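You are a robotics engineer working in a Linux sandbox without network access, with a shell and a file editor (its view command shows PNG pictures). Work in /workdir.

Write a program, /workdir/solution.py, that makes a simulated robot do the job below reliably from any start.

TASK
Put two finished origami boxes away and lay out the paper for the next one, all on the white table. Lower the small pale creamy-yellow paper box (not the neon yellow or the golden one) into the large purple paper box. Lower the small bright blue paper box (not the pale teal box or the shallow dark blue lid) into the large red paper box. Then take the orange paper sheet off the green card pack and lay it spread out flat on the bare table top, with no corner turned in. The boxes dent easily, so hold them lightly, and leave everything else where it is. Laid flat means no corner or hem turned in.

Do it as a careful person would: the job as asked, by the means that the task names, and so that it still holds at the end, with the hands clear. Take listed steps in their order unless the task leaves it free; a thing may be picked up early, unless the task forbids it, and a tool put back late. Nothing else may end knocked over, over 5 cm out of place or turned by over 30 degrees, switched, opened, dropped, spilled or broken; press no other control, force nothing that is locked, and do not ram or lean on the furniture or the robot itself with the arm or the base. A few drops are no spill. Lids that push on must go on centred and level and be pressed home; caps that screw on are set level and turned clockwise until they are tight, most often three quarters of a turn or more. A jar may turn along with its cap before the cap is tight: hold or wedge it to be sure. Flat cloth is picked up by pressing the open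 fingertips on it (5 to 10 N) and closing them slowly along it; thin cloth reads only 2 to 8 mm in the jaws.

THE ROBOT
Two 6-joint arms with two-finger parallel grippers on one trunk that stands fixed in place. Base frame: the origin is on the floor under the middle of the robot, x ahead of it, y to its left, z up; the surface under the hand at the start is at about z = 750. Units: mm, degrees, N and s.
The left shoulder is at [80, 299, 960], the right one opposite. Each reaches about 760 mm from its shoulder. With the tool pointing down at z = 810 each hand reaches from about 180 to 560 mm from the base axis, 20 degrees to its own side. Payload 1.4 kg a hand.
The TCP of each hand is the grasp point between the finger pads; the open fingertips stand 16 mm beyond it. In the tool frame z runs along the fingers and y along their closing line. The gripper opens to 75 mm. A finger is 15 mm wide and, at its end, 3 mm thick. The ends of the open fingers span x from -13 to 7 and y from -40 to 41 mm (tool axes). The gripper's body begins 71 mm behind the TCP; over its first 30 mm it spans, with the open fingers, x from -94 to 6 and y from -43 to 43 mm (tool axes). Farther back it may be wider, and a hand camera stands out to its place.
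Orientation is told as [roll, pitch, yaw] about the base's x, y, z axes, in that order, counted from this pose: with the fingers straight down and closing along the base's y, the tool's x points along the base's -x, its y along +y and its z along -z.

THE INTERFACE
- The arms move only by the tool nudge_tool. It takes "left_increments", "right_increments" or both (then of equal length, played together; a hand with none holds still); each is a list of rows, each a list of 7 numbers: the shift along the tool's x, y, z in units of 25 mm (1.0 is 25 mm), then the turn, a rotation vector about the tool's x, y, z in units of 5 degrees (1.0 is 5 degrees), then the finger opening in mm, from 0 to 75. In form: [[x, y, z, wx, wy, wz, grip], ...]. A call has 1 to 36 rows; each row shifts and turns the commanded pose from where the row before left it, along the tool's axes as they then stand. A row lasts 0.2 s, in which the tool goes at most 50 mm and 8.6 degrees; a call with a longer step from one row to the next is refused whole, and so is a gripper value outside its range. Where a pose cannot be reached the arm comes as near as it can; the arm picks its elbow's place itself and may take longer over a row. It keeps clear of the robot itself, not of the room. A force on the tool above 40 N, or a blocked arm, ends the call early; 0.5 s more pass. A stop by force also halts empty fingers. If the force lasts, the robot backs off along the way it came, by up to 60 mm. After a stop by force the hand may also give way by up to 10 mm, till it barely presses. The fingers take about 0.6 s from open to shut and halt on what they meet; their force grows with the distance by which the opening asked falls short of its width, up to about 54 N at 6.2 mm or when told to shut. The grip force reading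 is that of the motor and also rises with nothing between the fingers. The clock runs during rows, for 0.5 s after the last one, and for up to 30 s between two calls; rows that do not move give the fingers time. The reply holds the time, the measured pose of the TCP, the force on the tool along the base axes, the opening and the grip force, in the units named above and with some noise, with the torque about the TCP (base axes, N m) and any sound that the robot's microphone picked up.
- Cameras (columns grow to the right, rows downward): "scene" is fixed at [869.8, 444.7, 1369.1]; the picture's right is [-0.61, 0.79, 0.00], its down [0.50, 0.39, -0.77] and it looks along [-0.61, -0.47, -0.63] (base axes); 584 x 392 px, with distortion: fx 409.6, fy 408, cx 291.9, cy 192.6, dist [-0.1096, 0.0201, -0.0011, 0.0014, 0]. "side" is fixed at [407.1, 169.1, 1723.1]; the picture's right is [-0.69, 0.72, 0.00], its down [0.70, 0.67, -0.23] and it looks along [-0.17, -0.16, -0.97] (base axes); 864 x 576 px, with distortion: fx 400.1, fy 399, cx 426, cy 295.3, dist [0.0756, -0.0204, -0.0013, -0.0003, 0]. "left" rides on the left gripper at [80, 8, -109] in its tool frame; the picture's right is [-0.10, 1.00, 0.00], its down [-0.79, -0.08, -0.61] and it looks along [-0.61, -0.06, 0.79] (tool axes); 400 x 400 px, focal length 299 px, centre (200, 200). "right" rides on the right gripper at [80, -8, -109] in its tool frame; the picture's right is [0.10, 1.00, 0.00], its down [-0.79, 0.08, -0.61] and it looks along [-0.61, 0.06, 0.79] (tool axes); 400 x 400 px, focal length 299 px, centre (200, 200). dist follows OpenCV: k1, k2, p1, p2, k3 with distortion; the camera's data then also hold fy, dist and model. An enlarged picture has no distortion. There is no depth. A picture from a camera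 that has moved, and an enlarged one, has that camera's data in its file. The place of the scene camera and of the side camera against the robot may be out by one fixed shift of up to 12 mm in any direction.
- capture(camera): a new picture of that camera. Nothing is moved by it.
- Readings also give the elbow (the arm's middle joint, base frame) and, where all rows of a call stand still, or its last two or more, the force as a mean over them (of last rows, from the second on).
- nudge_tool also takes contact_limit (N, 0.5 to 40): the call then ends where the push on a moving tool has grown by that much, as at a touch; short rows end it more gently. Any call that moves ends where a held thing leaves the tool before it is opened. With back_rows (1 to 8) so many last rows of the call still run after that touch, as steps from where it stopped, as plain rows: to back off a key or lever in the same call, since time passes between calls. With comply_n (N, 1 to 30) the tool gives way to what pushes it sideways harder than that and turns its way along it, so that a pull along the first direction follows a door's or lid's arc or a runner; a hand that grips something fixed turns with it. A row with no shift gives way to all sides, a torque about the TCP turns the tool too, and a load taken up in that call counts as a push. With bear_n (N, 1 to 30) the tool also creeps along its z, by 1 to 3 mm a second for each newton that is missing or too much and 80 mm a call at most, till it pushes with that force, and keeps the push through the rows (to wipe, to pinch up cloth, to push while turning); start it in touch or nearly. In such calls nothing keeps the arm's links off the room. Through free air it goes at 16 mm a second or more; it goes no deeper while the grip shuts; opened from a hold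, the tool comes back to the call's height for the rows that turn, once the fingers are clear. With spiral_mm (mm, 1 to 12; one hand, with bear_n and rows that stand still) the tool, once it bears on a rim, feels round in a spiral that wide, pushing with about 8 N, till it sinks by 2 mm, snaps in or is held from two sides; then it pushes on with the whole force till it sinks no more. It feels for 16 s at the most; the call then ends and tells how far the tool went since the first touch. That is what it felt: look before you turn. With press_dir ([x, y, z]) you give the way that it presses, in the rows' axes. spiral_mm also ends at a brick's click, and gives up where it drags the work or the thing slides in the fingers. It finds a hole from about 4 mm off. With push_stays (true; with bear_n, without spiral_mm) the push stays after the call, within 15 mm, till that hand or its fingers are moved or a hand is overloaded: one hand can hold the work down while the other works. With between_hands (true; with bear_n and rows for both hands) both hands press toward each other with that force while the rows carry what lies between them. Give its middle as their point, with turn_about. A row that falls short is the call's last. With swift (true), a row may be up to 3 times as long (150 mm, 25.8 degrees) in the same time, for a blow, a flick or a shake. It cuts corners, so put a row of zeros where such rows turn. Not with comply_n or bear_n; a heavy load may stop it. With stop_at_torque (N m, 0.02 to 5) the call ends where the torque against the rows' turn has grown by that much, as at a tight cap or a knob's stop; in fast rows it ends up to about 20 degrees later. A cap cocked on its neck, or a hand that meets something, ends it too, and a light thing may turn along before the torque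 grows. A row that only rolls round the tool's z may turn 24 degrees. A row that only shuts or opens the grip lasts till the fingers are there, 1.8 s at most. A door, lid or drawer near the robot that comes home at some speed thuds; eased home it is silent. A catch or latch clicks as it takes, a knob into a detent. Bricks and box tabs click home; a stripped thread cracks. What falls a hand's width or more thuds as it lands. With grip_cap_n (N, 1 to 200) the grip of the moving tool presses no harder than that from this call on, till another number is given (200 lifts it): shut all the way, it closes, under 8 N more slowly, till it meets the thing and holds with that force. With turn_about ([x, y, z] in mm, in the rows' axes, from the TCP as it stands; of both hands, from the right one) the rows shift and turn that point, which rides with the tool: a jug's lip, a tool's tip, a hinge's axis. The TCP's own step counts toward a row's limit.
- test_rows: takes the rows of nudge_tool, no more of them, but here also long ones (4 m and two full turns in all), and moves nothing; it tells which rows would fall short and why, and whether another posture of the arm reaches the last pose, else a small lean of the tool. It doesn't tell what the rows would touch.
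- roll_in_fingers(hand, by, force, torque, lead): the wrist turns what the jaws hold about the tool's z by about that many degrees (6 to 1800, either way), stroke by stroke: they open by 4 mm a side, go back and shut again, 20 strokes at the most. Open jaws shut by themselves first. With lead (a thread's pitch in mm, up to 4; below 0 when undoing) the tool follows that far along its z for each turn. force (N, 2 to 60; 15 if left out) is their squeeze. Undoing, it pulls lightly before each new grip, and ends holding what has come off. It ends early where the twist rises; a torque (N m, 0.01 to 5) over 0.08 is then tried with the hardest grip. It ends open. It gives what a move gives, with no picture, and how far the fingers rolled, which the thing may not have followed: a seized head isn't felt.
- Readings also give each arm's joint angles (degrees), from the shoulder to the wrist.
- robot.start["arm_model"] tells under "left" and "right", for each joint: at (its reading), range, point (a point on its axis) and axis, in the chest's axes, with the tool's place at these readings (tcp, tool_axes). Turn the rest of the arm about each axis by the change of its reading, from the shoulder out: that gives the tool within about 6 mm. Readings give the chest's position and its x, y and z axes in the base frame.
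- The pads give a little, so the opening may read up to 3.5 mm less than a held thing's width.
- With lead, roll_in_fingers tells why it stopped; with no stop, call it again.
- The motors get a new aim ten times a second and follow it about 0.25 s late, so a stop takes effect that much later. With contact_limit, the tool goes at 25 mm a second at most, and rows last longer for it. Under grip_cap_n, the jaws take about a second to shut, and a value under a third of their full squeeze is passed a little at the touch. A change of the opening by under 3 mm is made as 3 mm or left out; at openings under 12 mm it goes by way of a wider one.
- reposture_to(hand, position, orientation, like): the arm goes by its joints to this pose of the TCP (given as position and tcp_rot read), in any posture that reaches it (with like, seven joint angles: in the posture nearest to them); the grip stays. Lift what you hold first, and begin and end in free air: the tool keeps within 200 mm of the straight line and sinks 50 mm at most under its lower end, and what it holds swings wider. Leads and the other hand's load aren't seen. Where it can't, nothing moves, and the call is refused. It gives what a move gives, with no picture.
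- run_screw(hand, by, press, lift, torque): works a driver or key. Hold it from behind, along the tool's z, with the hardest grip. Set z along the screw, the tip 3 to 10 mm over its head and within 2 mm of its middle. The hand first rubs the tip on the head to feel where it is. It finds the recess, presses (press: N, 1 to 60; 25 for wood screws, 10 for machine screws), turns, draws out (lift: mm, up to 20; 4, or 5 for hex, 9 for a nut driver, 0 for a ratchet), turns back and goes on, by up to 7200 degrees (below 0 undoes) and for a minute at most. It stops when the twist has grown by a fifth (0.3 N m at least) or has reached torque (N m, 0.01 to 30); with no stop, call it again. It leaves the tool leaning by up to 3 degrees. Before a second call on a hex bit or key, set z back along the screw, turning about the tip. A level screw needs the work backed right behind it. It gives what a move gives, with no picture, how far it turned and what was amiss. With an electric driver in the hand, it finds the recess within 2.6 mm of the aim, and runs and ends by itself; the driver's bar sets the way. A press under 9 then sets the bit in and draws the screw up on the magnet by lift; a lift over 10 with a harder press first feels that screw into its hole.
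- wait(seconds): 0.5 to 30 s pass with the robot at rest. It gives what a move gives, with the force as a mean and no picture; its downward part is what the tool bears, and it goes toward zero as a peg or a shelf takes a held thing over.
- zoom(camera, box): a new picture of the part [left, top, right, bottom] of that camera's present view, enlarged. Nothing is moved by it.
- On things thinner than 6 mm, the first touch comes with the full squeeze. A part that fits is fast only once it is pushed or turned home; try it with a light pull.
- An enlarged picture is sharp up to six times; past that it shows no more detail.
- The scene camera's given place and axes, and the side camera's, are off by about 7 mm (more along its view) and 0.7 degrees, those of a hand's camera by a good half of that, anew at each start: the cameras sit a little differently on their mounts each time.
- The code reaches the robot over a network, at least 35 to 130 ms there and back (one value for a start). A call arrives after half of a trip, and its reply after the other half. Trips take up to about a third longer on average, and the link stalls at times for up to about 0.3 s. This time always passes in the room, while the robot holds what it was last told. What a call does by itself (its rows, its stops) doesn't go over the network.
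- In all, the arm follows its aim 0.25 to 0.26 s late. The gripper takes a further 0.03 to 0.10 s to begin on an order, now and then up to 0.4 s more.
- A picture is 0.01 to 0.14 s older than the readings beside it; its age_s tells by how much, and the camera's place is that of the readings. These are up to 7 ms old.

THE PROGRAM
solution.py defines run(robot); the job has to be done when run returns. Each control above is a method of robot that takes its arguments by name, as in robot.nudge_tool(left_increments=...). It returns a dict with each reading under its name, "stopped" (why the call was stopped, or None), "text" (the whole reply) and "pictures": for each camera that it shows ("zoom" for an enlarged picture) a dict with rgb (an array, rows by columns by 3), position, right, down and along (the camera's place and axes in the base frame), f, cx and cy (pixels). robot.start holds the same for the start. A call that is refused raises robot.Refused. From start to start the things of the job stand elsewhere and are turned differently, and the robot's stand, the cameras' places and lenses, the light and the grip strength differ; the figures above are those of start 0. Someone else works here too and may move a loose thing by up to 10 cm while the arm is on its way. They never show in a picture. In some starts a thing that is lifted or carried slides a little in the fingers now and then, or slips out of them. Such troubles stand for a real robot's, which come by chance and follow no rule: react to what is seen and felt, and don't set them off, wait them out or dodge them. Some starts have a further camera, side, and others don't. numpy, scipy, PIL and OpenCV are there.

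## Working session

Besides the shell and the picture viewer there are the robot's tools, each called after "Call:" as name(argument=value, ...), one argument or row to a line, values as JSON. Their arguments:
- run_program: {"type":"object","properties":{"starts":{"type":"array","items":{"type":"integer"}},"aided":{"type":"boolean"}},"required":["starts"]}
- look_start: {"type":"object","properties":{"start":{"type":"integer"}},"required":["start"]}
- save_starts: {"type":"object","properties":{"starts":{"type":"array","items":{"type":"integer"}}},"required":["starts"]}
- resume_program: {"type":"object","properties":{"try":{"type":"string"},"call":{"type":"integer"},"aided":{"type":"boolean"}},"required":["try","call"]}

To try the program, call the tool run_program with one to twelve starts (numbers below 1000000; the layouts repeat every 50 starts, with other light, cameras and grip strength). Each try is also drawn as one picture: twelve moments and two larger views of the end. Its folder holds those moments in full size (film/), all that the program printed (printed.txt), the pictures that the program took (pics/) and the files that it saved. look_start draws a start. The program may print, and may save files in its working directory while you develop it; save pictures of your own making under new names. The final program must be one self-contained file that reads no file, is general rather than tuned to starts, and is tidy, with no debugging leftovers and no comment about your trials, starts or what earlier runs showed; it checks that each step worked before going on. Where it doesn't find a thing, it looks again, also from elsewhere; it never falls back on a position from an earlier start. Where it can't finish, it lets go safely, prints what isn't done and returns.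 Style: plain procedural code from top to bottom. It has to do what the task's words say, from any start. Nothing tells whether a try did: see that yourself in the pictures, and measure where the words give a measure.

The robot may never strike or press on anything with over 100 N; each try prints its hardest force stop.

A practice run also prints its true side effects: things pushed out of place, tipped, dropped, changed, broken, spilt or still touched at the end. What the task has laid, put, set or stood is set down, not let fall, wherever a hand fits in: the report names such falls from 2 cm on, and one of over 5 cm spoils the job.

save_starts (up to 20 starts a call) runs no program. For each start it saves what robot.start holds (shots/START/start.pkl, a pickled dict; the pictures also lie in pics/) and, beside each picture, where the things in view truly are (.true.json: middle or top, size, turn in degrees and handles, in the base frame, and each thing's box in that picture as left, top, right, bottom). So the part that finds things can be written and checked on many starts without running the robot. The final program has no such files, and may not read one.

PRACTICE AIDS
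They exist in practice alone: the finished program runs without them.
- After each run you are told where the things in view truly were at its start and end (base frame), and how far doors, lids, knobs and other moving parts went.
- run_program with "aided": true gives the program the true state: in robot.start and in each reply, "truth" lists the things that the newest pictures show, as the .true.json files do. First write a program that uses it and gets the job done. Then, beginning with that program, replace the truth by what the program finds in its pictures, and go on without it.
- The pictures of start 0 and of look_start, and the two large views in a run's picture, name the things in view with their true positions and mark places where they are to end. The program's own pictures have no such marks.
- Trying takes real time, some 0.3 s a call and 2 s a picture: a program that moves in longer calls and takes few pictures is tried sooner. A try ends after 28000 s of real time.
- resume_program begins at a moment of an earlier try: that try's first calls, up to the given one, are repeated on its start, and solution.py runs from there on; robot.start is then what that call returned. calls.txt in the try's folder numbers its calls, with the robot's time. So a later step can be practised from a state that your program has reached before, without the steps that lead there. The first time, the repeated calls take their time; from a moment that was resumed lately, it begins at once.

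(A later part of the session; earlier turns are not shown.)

View /workdir/dev/c.png

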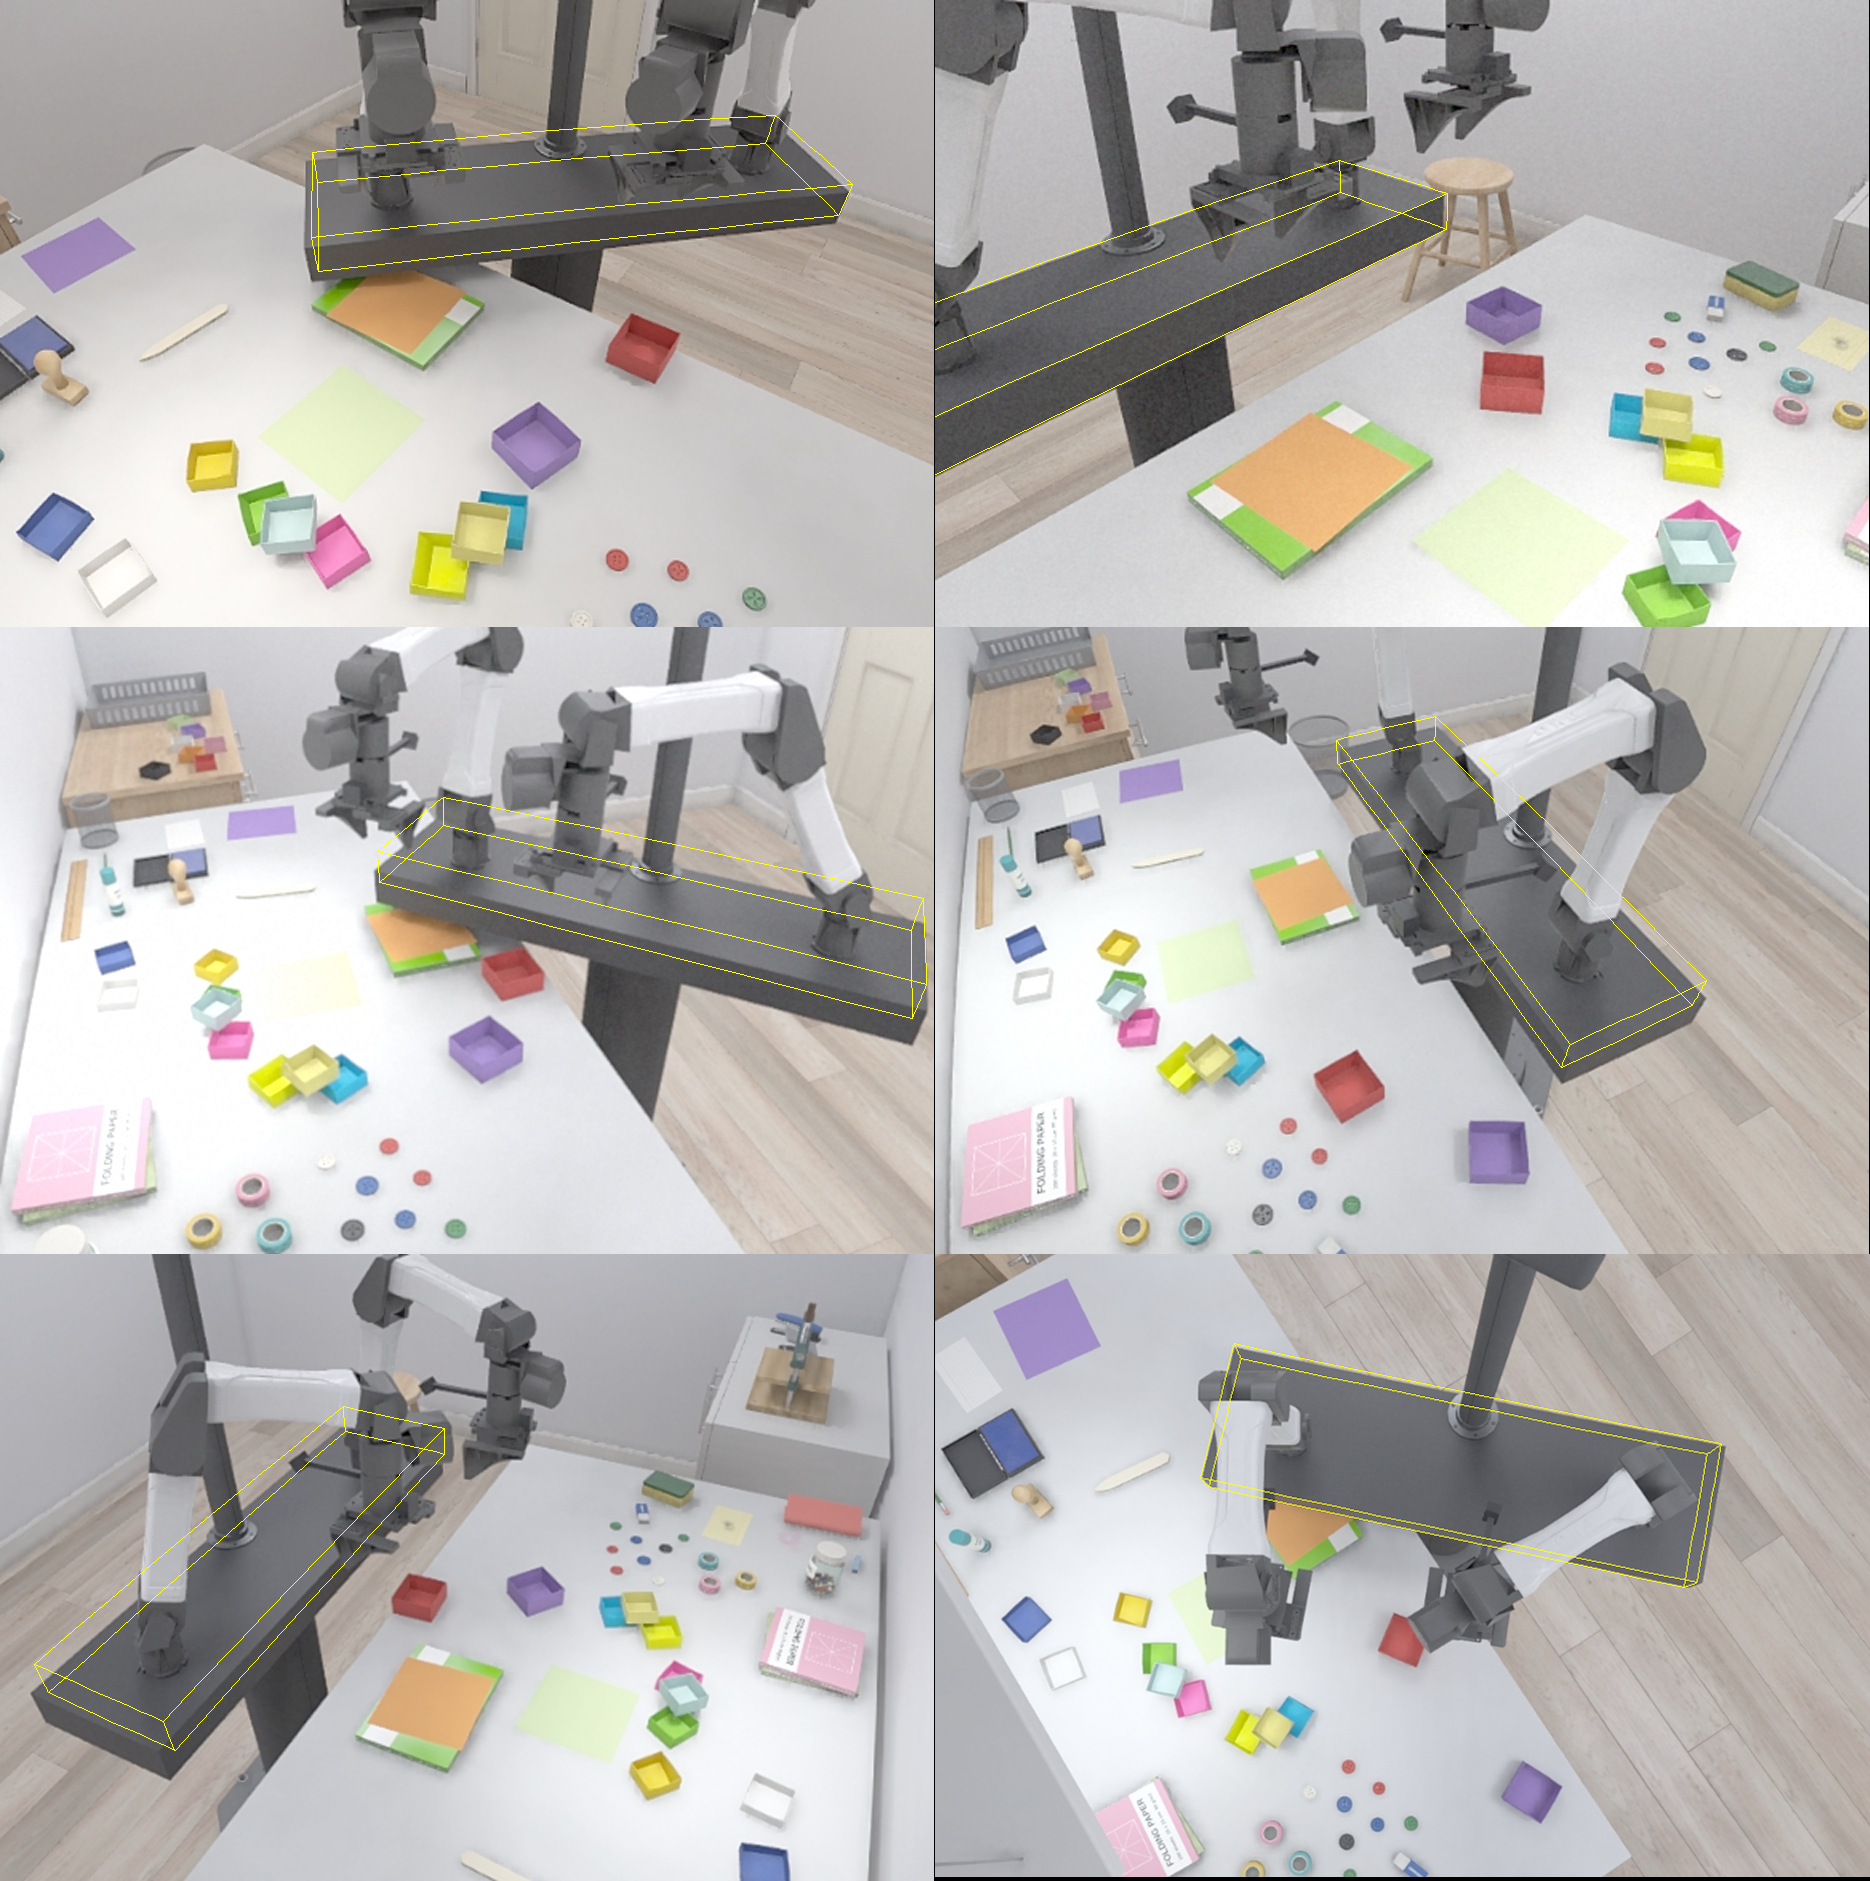

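```bash
cd /workdir; ls; ls dev; cat dev/lib0.py; cat dev/kin.py; cat dev/tab.py dev/mont.py dev/cat.py dev/vlog.py dev/last.sh
```

```text
dev
pics
runs
shots
solution.py
start0
beam.py
c.png
camerr.py
cat.py
col.py
e1.py
e2.py
e3.py
e4.py
e5.py
e6.py
kin.py
last.sh
lib0.py
m_scene.png
m_side.png
mont.py
ortho.py
tab.py
vlog.py
import numpy as np, pickle, cv2
from scipy.spatial.transform import Rotation as Rot
DOWN=np.diag([-1.,1,-1])
def rz(a): return Rot.from_euler('z',a,degrees=True).as_matrix()
def ry(a): return Rot.from_euler('y',a,degrees=True).as_matrix()
def rx(a): return Rot.from_euler('x',a,degrees=True).as_matrix()
def ori(yaw,lean=0): return rz(yaw)@ry(-lean)@DOWN
S={}
LOG=[]
def init(robot):
    S['robot']=robot; S['r']=robot.start; S['truth']={}
    note(robot.start)
    S['cmd']={h:pose(h) for h in('left','right')}
    S['grip']={h:robot.start[h+'_grip_width'] for h in('left','right')}
def note(r):
    if 'left_position' in r: S['r']=r
    for t in r.get('truth',[]): S['truth'][t['name']]=t
    return r
def pose(h):
    r=S['r']; return np.array(r[h+'_position']),Rot.from_euler('xyz',r[h+'_tcp_rot'],degrees=True).as_matrix()@DOWN
def rows(p,R,p1,R1,g,step=20,astep=5,n=None):
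    w=Rot.from_matrix(R.T@R1).as_rotvec()
    n=n or max(1,int(np.ceil(max(np.linalg.norm(p1-p)/step,np.degrees(np.linalg.norm(w))/astep))))
    out=[]
    for k in range(n):
        Rk=R@Rot.from_rotvec(w*k/n).as_matrix()
        out.append([*map(float,Rk.T@(p1-p)/n/25),*map(float,np.degrees(w)/n/5),float(g)])
    return out
def show(h,tag=''):
    r=S['r']; c=S['cmd'][h]; p,R=pose(h)
    ex={k:v for k,v in r.items() if k not in('text','truth','pictures','stopped','time_s','arm_model') and not k.startswith(('left_','right_','chest')) and 'joints allow' not in k}
    print(tag,'t',r['time_s'],'p',r[h+'_position'],'err',(p-c[0]).round(1),'rerr',np.degrees(Rot.from_matrix(R@c[1].T).as_rotvec()).round(1),'F',r.get(h+'_mean force',r[h+'_force']),'g',r[h+'_grip_width'],r[h+'_grip_force'],'q',r[h+'_joint angles'],r['stopped'] or '',ex or '')
def go(h,p1=None,R1=None,g=None,step=25,astep=6,n=None,tag='',**kw):
    p,R=S['cmd'][h]
    p1=p if p1 is None else np.array(p1,float); R1=R if R1 is None else R1
    if g is not None: S['grip'][h]=g
    rs=rows(p,R,p1,R1,S['grip'][h],step,astep,n)
    for i in range(0,len(rs),36):
        r=note(S['robot'].nudge_tool(**{h+'_increments':rs[i:i+36]},**kw))
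        if r['stopped']: break
    S['cmd'][h]=(p1,R1)
    show(h,tag)
    if r['stopped']: S['cmd'][h]=pose(h)
    return r
def snap(cam,box=None,tag=''):
    r=note(S['robot'].capture(camera=cam) if box is None else S['robot'].zoom(camera=cam,box=[int(b) for b in box]))
    p=r['pictures'][cam if box is None else 'zoom']
    LOG.append(dict(cam=cam,tag=tag,pic=p,truth=dict(S['truth']),r={k:v for k,v in S['r'].items() if k not in('pictures','truth')}))
    return p
def dump(): pickle.dump(LOG,open('log.pkl','wb'))
def proj(p,X):
    q=(np.atleast_2d(X)-p['position'])@np.array([p['right'],p['down'],p['along']]).T
    x,y=q[:,0]/q[:,2],q[:,1]/q[:,2]
    if 'dist' in p:
        k1,k2,p1,p2,k3=p['dist']; r2=x*x+y*y; d=1+k1*r2+k2*r2*r2
        x,y=x*d+2*p1*x*y+p2*(r2+2*x*x),y*d+p1*(r2+2*y*y)+2*p2*x*y
    return np.c_[x*p['f']+p['cx'],y*p.get('fy',p['f'])+p['cy']]
def spy(X,cam='scene',half=110,tag=''):
    p=S['robot'].start['pictures'][cam]; u=proj(p,X)[0]; H,W=p['rgb'].shape[:2]
    a=half*p['f']/np.linalg.norm(np.array(X)-p['position'])
    b=[max(0,u[0]-a),max(0,u[1]-a*.67),min(W,u[0]+a),min(H,u[1]+a*.67)]
    if b[2]-b[0]>12 and b[3]-b[1]>12: return snap(cam,b,tag)
def T(n):
    t=S['truth'][n]; return t
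def pt(*ns):
    for n in ns:
        t=T(n); print('   TRUE',n,t['centre'],t.get('yaw'),t.get('tilt'),t.get('foot_top_z'),t.get('own_corners',''),t.get('top_z',''),t.get('lies_open',''),{k:v for k,v in t.items() if k not in('name','centre','yaw','tilt','foot_top_z','own_corners','corners','top_z','lies_open','size','box')} or '')
YB,BB,PB,RB,OS,PK='pale yellow paper box','blue paper box','purple large paper box','red large paper box','orange paper sheet','sealed card pack'
def tip2tcp(tip,R): return np.array(tip,float)-R@[-3,0,16]
def settle(h,p,R,n=2,tag=''):
    for k in range(n):
        e=p-pose(h)[0]
        if np.linalg.norm(e)<1.5: break
        go(h,S['cmd'][h][0]+e,R,tag=tag)
def d2(a): return np.array([np.cos(np.radians(a)),np.sin(np.radians(a)),0])
import sys,numpy as np
sys.path.insert(0,'/workdir/dev')
from lib0 import *
from tab import *
def arm_geometry(s,h):
    m=s['arm_model'][h]; P=np.array(m['point'])+s['chest position']; A=np.array(m['axis']); at=m['at']
    tcp=np.array(m['tcp'])+s['chest position']; R=np.array(m['tool_axes']).T
    W=P[5]+A[5]*((P[6]-P[5])@A[5])
    up=P[3]-P[1]; fo=P[4]-P[3]; out=np.cross(A[1],[0,0,1])
    ang=lambda v: np.degrees(np.arctan2(v@out,v[2]))
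    return dict(base=P[0],sh=np.hypot(*(P[1]-P[0])[:2]),shz=P[1][2],l1=np.linalg.norm(up),l2=np.linalg.norm(fo),o1=ang(up)-at[1],o2=ang(fo)-at[1]-at[3],l3=np.linalg.norm(W-P[4]),W=R.T@(W-tcp),sg=A[0][2],rng=np.array(m['range']))
def ik(g,p,R):
    W=p+R@g['W']; d=W-g['base']; az=np.arctan2(d[1],d[0]); out=np.array([np.cos(az),np.sin(az),0]); n=np.array([-out[1],out[0],0])
    z=R[:,2]; zp=z-n*(z@n); zp/=np.linalg.norm(zp); a5=np.cross(zp,n)
    P4=W-zp*g['l3']; r=(P4-g['base'])@out-g['sh']; hh=P4[2]-g['shz']; D=np.hypot(r,hh)
    l1,l2=g['l1'],g['l2']
    if D>=l1+l2: return None
    a1=np.arctan2(r,hh)-np.arccos(np.clip((l1*l1+D*D-l2*l2)/(2*l1*D),-1,1)); a2=np.arctan2(r,hh)+np.arccos(np.clip((l2*l2+D*D-l1*l1)/(2*l2*D),-1,1))
    q2=np.degrees(a1)-g['o1']; q3=np.degrees(a2)-g['o2']-q2; q4=np.degrees(np.arctan2(zp@out,zp[2]))%360-q2-q3
    q5=90+np.degrees(np.arcsin(z@n)); y0=np.cross(a5,z); q6=np.degrees(np.arctan2(-R[:,0]@y0,-R[:,0]@a5))
    return np.array([np.degrees(az)*g['sg'],q2,q3,q4,q5,q6]),D
if __name__=='__main__':
    s=start(0); G={h:arm_geometry(s,h) for h in('left','right')}; print(G)
    for f in('006','010'):
      import glob
      for e in pickle.load(open(glob.glob(f'/workdir/runs/{f}*/log.pkl')[0],'rb'))[:8:2]:
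        for h in G:
            r=e['r']; q=ik(G[h],np.array(r[h+'_position']),Rot.from_euler('xyz',r[h+'_tcp_rot'],degrees=True).as_matrix()@DOWN)
            print(h,q[0].round(1),r[h+'_joint angles'])
    def ok(g,tip,R):
        o=ik(g,tip2tcp(tip,R),R)
        if o is None: return False
        q,D=o; return D<503 and abs(q[3])<84 and abs(q[5])<112 and 8<q[4]<172 and q[2]<165
    seen=set()
    for i in range(50):
        T=truth(i); out=[]
        for n in (YB,BB,PB,RB):
            t=T[n]; c=np.array(t['centre']); row=[]
            for h in G:
                best=None
                for lean in range(0,61,2):
                    for k in range(4):
                        for side in(-1,1):
                            yaw=t['yaw']+90*k; R=ori(yaw,lean); tip=c+d2(yaw+90)*side*26; tip[2]=t['foot_top_z'][1]-13 if n in(YB,BB) else 764
                            if best is None and ok(G[h],tip,R) and ok(G[h],tip+[0,0,50],R): best=lean
                    if best is not None: break
                row.append(best)
            out.append(row)
        print(i,out,end=' | ' if i%2==0 else '\n')
import json,glob,os,pickle,numpy as np
def truth(i):
    T={}
    for f in glob.glob(f'/workdir/shots/{i}/pics/*.true.json'):
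        for t in json.load(open(f))['things']: T[t['name']]=t
    return T
def start(i): return pickle.load(open(f'/workdir/shots/{i}/start.pkl','rb'))
if __name__=='__main__':
  for i in range(60):
    T=truth(i); s=start(i)
    tb=T['white craft table']; a=np.radians(tb['yaw']+90); R=np.array([[np.cos(a),-np.sin(a)],[np.sin(a),np.cos(a)]])
    loc=lambda n: np.round(R.T@(np.array(T[n]['centre'][:2])-tb['top'][:2])).astype(int).tolist() if n in T else None
    c=lambda n: [int(x) for x in T[n]['centre'][:2]] if n in T else None
    print(i,'S' if 'side' in s['pictures'] else '-',tb['top'][:2],tb['yaw'],'Y',c('pale yellow paper box'),'P',c('purple large paper box'),'R',c('red large paper box'),'O',c('orange paper sheet'),'| P',loc('purple large paper box'),'R',loc('red large paper box'),'g' if 'pale green paper sheet' in T else '-', s['pictures']['scene']['position'].round())
import sys,cv2,numpy as np
sys.path.insert(0,'/workdir/dev')
from tab import *
def mont(ims,cols,w,h,labels=None):
    out=[]
    for k,im in enumerate(ims):
        s=min(w/im.shape[1],h/im.shape[0]); r=cv2.resize(im,None,fx=s,fy=s,interpolation=cv2.INTER_AREA if s<1 else cv2.INTER_CUBIC)
        c=np.zeros((h,w,3),np.uint8); c[:min(h,r.shape[0]),:min(w,r.shape[1])]=r[:h,:w]
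        if labels: cv2.putText(c,str(labels[k]),(4,16),0,.55,(255,0,0),2)
        out.append(c)
    while len(out)%cols: out.append(np.zeros((h,w,3),np.uint8))
    return np.vstack([np.hstack(out[i:i+cols]) for i in range(0,len(out),cols)])
def save(p,im): cv2.imwrite(p,im[...,::-1])
if __name__=='__main__':
    cam=sys.argv[1]; ids=[int(a) for a in sys.argv[2:]]
    save('/workdir/dev/m_%s.png'%cam,mont([start(i)['pictures'][cam]['rgb'] for i in ids],3,620,420,ids))
import sys,cv2
sys.path.insert(0,'/workdir/dev')
from mont import *
cols,w,h=map(int,sys.argv[1:4]); fs=sys.argv[4:]
save('/workdir/dev/c.png',mont([cv2.imread(f)[...,::-1] for f in fs],cols,w,h,[f.split('/')[-1][:-4] for f in fs]))
import sys,glob,pickle
sys.path.insert(0,'/workdir/dev')
from mont import *
d=sorted(glob.glob('/workdir/runs/*'))[-int(sys.argv[1])] if len(sys.argv[1])<3 else glob.glob('/workdir/runs/'+sys.argv[1]+'*')[0]
L=pickle.load(open(d+'/log.pkl','rb')); cols,w,h=map(int,sys.argv[2:5])
idx=eval('list(range(len(L)))'+sys.argv[5]) if len(sys.argv)>5 else range(len(L))
save('/workdir/dev/c.png',mont([L[i]['pic']['rgb'] for i in idx],cols,w,h,['%d %s'%(i,L[i]['tag']) for i in idx]))
ls -d /workdir/runs/*|tail -${1:-1}
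```

```bash
cd /workdir; cat dev/e6.py; cat dev/e5.py; cat dev/beam.py; cat dev/camerr.py; cat dev/col.py; cat dev/ortho.py; ls shots/0 shots/0/pics; python3 -c "
import json;print(json.dumps(json.load(open('shots/0/pics/000_side.true.json')))[:3000])"
```

```text
def run(robot):
    init(robot); h='left'
    def G(gs,**k):
        r=note(robot.nudge_tool(left_increments=[[0,0,0,0,0,0,g] for g in gs],**k)); S['grip'][h]=gs[-1]; return (r['left_grip_width'],r['left_grip_force'])
    def scan(tag,pres=(12,13,14,15,20,26)):
        for pre in pres:
            out=[]
            for g in (1.0,1.3,1.5,1.7,2.0):
                G([pre]); out.append(G([g]))
            print(tag,pre,out)
    scan('empty',(14,26))
    for name,yaw,lean,side,dst in ((YB,25,25,-1,[450,330,750]),(BB,26,20,1,[370,330,750])):
        t=T(name); c=np.array(t['centre']); R=ori(yaw,lean)
        tip=c+d2(yaw+90)*side*(t['size'][0]/2-1); tip[2]=t['foot_top_z'][1]-14
        p=tip2tcp(tip,R)
        go(h,p+[0,0,70],R,g=26,tag='above')
        go(h,p,step=8,tag='down'); settle(h,p,R)
        scan(name)
        G([14]); print(G([1.5]))
        go(h,S['cmd'][h][0]+[0,0,70],step=8,tag='up'); snap(h,tag='up'); pt(name)
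        d=np.array(dst)-[c[0],c[1],t['foot_top_z'][0]]
        go(h,p+d+[0,0,70],tag='carry'); snap(h,tag='carry'); pt(name)
        go(h,p+d,step=8,tag='down'); snap(h,tag='down'); pt(name)
        print(G([5]),G([8]));  snap(h,tag='open'); pt(name)
        go(h,p+d+[0,0,90],step=8,tag='up'); snap(h,tag='up'); pt(name)
    dump()
def run(robot):
    init(robot); h='left'
    def G(gs,**k):
        r=note(robot.nudge_tool(left_increments=[[0,0,0,0,0,0,g] for g in gs],**k)); return (r['left_grip_width'],r['left_grip_force'])
    for name,yaw,lean,side in ((YB,25,25,-1),):
        t=T(name); c=np.array(t['centre']); R=ori(yaw,lean)
        tip=c+d2(yaw+90)*side*(t['size'][0]/2-1); tip[2]=t['foot_top_z'][1]-14
        p=tip2tcp(tip,R)
        go(h,p+[0,0,60],R,g=26,tag='above')
        go(h,p,step=8,tag='down'); settle(h,p,R)
        for g in (1.1,1.3,1.5,1.8):
            out=[]
            for k in range(6):
                G([14]); out.append(G([g]))
            print('direct',g,out)
        out=[]
        for g in (1.5,1.4,1.5,1.4,1.5,1.4): out.append(G([g]))
        print('again',out)
        for g in (1.1,1.4):
            out=[]
            for k in range(5):
                G([14]); out.append(G([11,8,5,g,g,g]))
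            print('ramp',g,out)
        for cap in (1,5,10):
            out=[]
            for k in range(3):
                G([20]); out.append([G([0],grip_cap_n=cap),G([0]*10,grip_cap_n=cap)])
            print('cap',cap,out)
        go(h,g=12,n=1,tag='open')
        go(h,S['cmd'][h][0]+[0,0,70],step=8,tag='up'); pt(name)
    go(h,[350,350,950],ori(0))
    h='right'
    R=ori(90); c=np.array([360,-35,763.]); p=tip2tcp(c,R)
    go(h,p+[0,0,60],R,g=60,tag='above')
    go(h,p+[0,0,8],R,step=10,tag='near')
    go(h,n=8,bear_n=2,tag='bear'); snap(h,tag='bear'); spy(c,'scene',160);pt(OS,PK)
    for k in range(3):
        go(h,S['cmd'][h][0]+[0,-42,0],step=6,bear_n=2,tag='drag'); snap(h,tag='drag'); spy(c+[0,-100,0],'scene',200);pt(OS,PK)
    S['cmd'][h]=pose(h)
    go(h,S['cmd'][h][0]+[0,0,50],step=15,tag='up'); snap(h,tag='up'); spy(c+[0,-200,0],'scene',200);pt(OS,PK)
    c=np.array(T(OS)['centre'])+[0,-55,0]; c[2]=750; p=tip2tcp(c,R)
    go(h,p+[0,0,60],R,tag='above')
    go(h,p+[0,0,8],R,step=10,tag='near')
    go(h,n=8,bear_n=2,tag='bear'); snap(h,tag='bear'); spy(c,'scene',160);pt(OS,PK)
    for k in range(2):
        go(h,S['cmd'][h][0]+[0,-50,0],step=6,bear_n=2,tag='drag'); snap(h,tag='drag'); spy(c,'scene',200);pt(OS,PK)
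    S['cmd'][h]=pose(h)
    go(h,S['cmd'][h][0]+[0,0,150],step=15,tag='up'); snap(h,tag='up'); spy(c,'scene',200);pt(OS,PK)
    dump()
import sys,numpy as np
sys.path.insert(0,'/workdir/dev')
from lib0 import *
from mont import *
ims=[]
for i,cam in ((3,'scene'),(1,'scene'),(11,'scene'),(6,'scene'),(49,'scene'),(46,'side')):
    p=start(i)['pictures'][cam]; k=1.6 if cam=='scene' else 1.08
    im=cv2.resize((255*(p['rgb']/255.)**.55).astype(np.uint8),None,fx=k,fy=k,interpolation=cv2.INTER_CUBIC)
    C=np.array([[x,y,z] for x in(-70,170) for y in(-420,420) for z in(833,893)],float)
    for a in range(8):
        for b in range(a):
            if (C[a]!=C[b]).sum()==1:
                u=proj(p,np.linspace(C[a],C[b],12))*k; cv2.polylines(im,[u.astype(np.int32)],False,(255,255,0),1)
    ims.append(im)
save('dev/c.png',mont(ims,2,935,627))
import sys,json,numpy as np
sys.path.insert(0,'/workdir/dev')
from tab import *
from scipy.optimize import least_squares
from scipy.spatial.transform import Rotation as Rot
def corners(t):
    if 'corners' in t: return np.array(t['corners'])
    c=np.array(t['centre']); s=np.array(t['size'])/2; R=Rot.from_euler('z',t['yaw'],degrees=True).as_matrix()
    return np.array([c+R@(s*[a,b,d]) for a in(-1,1) for b in (-1,1) for d in(-1,1)])
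for i in range(20):
  s=start(i)
  for cam in('left','right'):
    p=s['pictures'][cam]; T=[t for t in json.load(open(f'shots/{i}/pics/000_{cam}.true.json'))['things'] if 'box' in t and ('paper box' in t['name'] or 'pack' in t['name'] or 'button' in t['name']) and min(t['box'])>1 and max(t['box'])<399]
    if len(T)<3: continue
    R0=np.array([p['right'],p['down'],p['along']]).T
    def res(x):
        R=Rot.from_rotvec(x[:3]).as_matrix()@R0; o=p['position']+x[3:]; r=[]
        for t in T:
            q=(corners(t)-o)@R; u=q[:,:2]/q[:,2:]*p['f']+200
            b=np.r_[u.min(0),u.max(0)]-t['box']
            r+=list(b) if 'button' not in t['name'] else [(b[0]+b[2])/2,(b[1]+b[3])/2]
        return np.array(r)
    f=least_squares(res,np.zeros(6),loss='soft_l1',x_scale=[.01]*3+[3]*3)
    Rd=Rot.from_rotvec(f.x[:3]).as_matrix(); tcp=np.array(s[cam+'_position'])
    print(i,cam,len(T),'rot',np.degrees(f.x[:3]).round(1),'dpos',f.x[3:].round(1),'dtcp',(p['position']+f.x[3:]+Rd@(tcp-p['position'])-tcp).round(1),'rms',np.sqrt(np.mean(f.fun**2)).round(1))
import sys,json,numpy as np,cv2
sys.path.insert(0,'/workdir/dev')
from tab import *
from collections import defaultdict
D=defaultdict(list); Wt=[]
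for i in range(60):
  s=start(i)
  for cam,p in s['pictures'].items():
    im=p['rgb'].astype(np.float32); mx=im.max(2); sat=(mx-im.min(2))/(mx+1)
    m=(sat<.15)&(mx>np.percentile(mx,60))&(mx<250); w=np.median(im[m],0); Wt.append([*(w/w.mean()),w.mean(),(mx>=254).mean()])
    b=im/(w/w.mean()); hsv=cv2.cvtColor(b/255,cv2.COLOR_RGB2HSV)
    for t in json.load(open(f'shots/{i}/pics/000_{cam}.true.json'))['things']:
        if 'box' not in t or 'button' in t['name']: continue
        l,tp,r,bo=t['box']; cx,cy=(l+r)/2,(tp+bo)/2; a,c=(r-l)/5,(bo-tp)/5
        if l<0 or tp<0 or r>=im.shape[1] or bo>=im.shape[0]: continue
        q=hsv[int(cy-c):int(cy+c)+1,int(cx-a):int(cx+a)+1].reshape(-1,3); q=q[q[:,2]*255>.28*w.mean()]
        if len(q)<10: continue
        q[:,0]=np.where(q[:,0]>345,q[:,0]-360,q[:,0])
        D[t['name']].append([*np.median(q,0)*[1,1,255/w.mean()]])
np.set_printoptions(precision=2,suppress=True,linewidth=200)
print('white',np.percentile(Wt,[0,5,50,95,100],axis=0).T)
for n,v in D.items(): 
    v=np.percentile(v,[3,15,50,85,97],axis=0).T; print(n.ljust(26),len(D[n]),v[0].round(0),v[1],v[2])
import sys,numpy as np
sys.path.insert(0,'/workdir/dev')
from lib0 import *
from mont import *
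def ortho(p,z,x0,x1,y0,y1,res=1.5,R=np.eye(3),o=np.zeros(3)):
    xs=np.arange(x1,x0,-res); ys=np.arange(y1,y0,-res); X,Y=np.meshgrid(xs,ys,indexing='ij')
    u=proj(p,np.c_[X.ravel(),Y.ravel(),np.full(X.size,z)]@R.T+o).astype(np.float32).reshape(*X.shape,2)
    im=cv2.remap(p['rgb'],u[...,0],u[...,1],cv2.INTER_CUBIC)
    for x in range(int(np.ceil(x0/100))*100,int(x1),100):
        r=min(int((x1-x)/res),im.shape[0]-1); im[r,::3]=(255,0,255); cv2.putText(im,str(x),(2,r-2),0,.4,(255,255,0),1)
    for y in range(int(np.ceil(y0/100))*100,int(y1),100):
        c=min(int((y1-y)/res),im.shape[1]-1); im[::3,c]=(255,0,255); cv2.putText(im,str(y),(c+2,12),0,.4,(255,255,0),1)
    return im
if __name__=='__main__':
    s=start(49); a=ortho(s['pictures']['side'],750,-330,560,-800,800,1.6,np.eye(3),np.array([540,-50,0]))
    b=ortho(start(11)['pictures']['side'],750,-330,560,-800,800,1.6,rz(-45),np.array([311,-382,0]))
    c=np.hstack([ortho(start(i)['pictures']['side'],905,-250,250,-500,500,1.0) for i in (5,46)])
    save('/workdir/dev/c.png',np.vstack([np.hstack([a,b])[:,:2000],c[:,:2000]]))
shots/0:
pics
start.pkl

shots/0/pics:
000_left.json
000_left.png
000_left.true.json
000_right.json
000_right.png
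000_right.true.json
000_scene.json
000_scene.png
000_scene.true.json
000_side.json
000_side.png
000_side.true.json
{"time_s": 0.0, "things": [{"name": "pale yellow paper box", "centre": [602.0, 231.0, 788.0], "size": [53.0, 55.0, 26.0], "yaw": -65.0, "tilt": 0, "foot_top_z": [775.0, 801.0], "box": [367, 457, 400, 493]}, {"name": "purple large paper box", "centre": [280.0, 197.0, 768.0], "size": [74.0, 75.0, 36.0], "yaw": 167.0, "tilt": 0, "foot_top_z": [750.0, 786.0], "box": [450, 333, 495, 377]}, {"name": "blue paper box", "centre": [566.0, 233.0, 763.0], "size": [56.0, 55.0, 26.0], "yaw": -64.0, "tilt": 0, "foot_top_z": [750.0, 775.0], "box": [384, 443, 413, 478]}, {"name": "red large paper box", "centre": [437.0, 150.0, 768.0], "size": [75.0, 74.0, 36.0], "yaw": -47.0, "tilt": 0, "foot_top_z": [750.0, 786.0], "box": [393, 373, 428, 407]}, {"name": "orange paper sheet", "centre": [360.0, -80.0, 763.0], "corners": [[440.0, -150.0, 763.0], [430.0, 0.0, 763.0], [280.0, -10.0, 763.0], [290.0, -160.0, 763.0]], "top_z": 763.0, "own_corners": [[280.0, -10.0, 763.0], [290.0, -160.0, 763.0], [440.0, -150.0, 763.0], [430.0, 0.0, 763.0]], "lies_open": 1.0, "box": [322, 274, 394, 343]}, {"name": "white craft table", "top": [490.0, 0.0, 750.0], "size": [1440.0, 540.0], "yaw": -90.0}, {"name": "sealed card pack", "centre": [360.0, -80.0, 756.0], "size": [212.0, 150.0, 13.0], "yaw": -90.0, "tilt": 0, "foot_top_z": [750.0, 763.0], "box": [314, 251, 419, 353]}, {"name": "coat button", "centre": [530.0, 360.0, 752.0], "size": [25.0, 25.0, 4.0], "yaw": -61.0, "tilt": 0, "foot_top_z": [750.0, 754.0], "box": [444, 484, 455, 496]}, {"name": "coat button", "centre": [505.0, 420.0, 752.0], "size": [23.0, 23.0, 4.0], "yaw": -24.0, "tilt": 0, "foot_top_z": [750.0, 754.0], "box": [472, 496, 483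, 508]}, {"name": "pale green paper sheet", "centre": [570.0, 0.0, 751.0], "corners": [[648.0, 72.0, 750.0], [498.0, 78.0, 752.0], [492.0, -72.0, 754.0], [641.0, -78.0, 750.0]], "top_z": 755.0, "own_corners": [[498.0, 78.0, 752.0], [492.0, -72.0, 754.0], [641.0, -78.0, 750.0], [648.0, 72.0, 750.0]], "lies_open": 1.0, "box": [280, 341, 371, 434]}, {"name": "coat button", "centre": [490.0, 500.0, 752.0], "size": [25.0, 25.0, 4.0], "yaw": -19.0, "tilt": 0, "foot_top_z": [750.0, 754.0], "box": [504, 519, 516, 533]}, {"name": "coat button", "centre": [570.0, 410.0, 752.0], "size": [28.0, 28.0, 4.0], "yaw": -77.0, "tilt": 0, "foot_top_z": [750.0, 754.0], "box": [447, 515, 460, 530]}, {"name": "coat button", "centre": [540.0, 470.0, 752.0], "size": [25.0, 25.0, 4.0], "yaw": -40.0, "tilt": 0, "foot_top_z": [750.0, 754.0], "box": [478, 527, 489, 541]}, {"name": "coat button", "centre": [610.0, 360.0, 752.0], "size": [23.0, 23.0, 4.0], "yaw": -3.0, "tilt": 0, "foot_top_z": [750.0, 754.0], "box": [419, 514, 429, 525]}, {"name": "coat button", "centre": [600.0, 465.0, 752.0], "size": [28.0, 28.0, 4.0], "yaw": -56.0, "tilt": 0, "foot_top_z": [750.0, 754.0], "box": [456, 547, 470, 563]}, {"name": "eraser", "centre": [530.0, 560.0, 756.0], "size": [62.0, 22.0, 12.0], "yaw": -70.0, "tilt": 0, "foot_top_z": [75
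```

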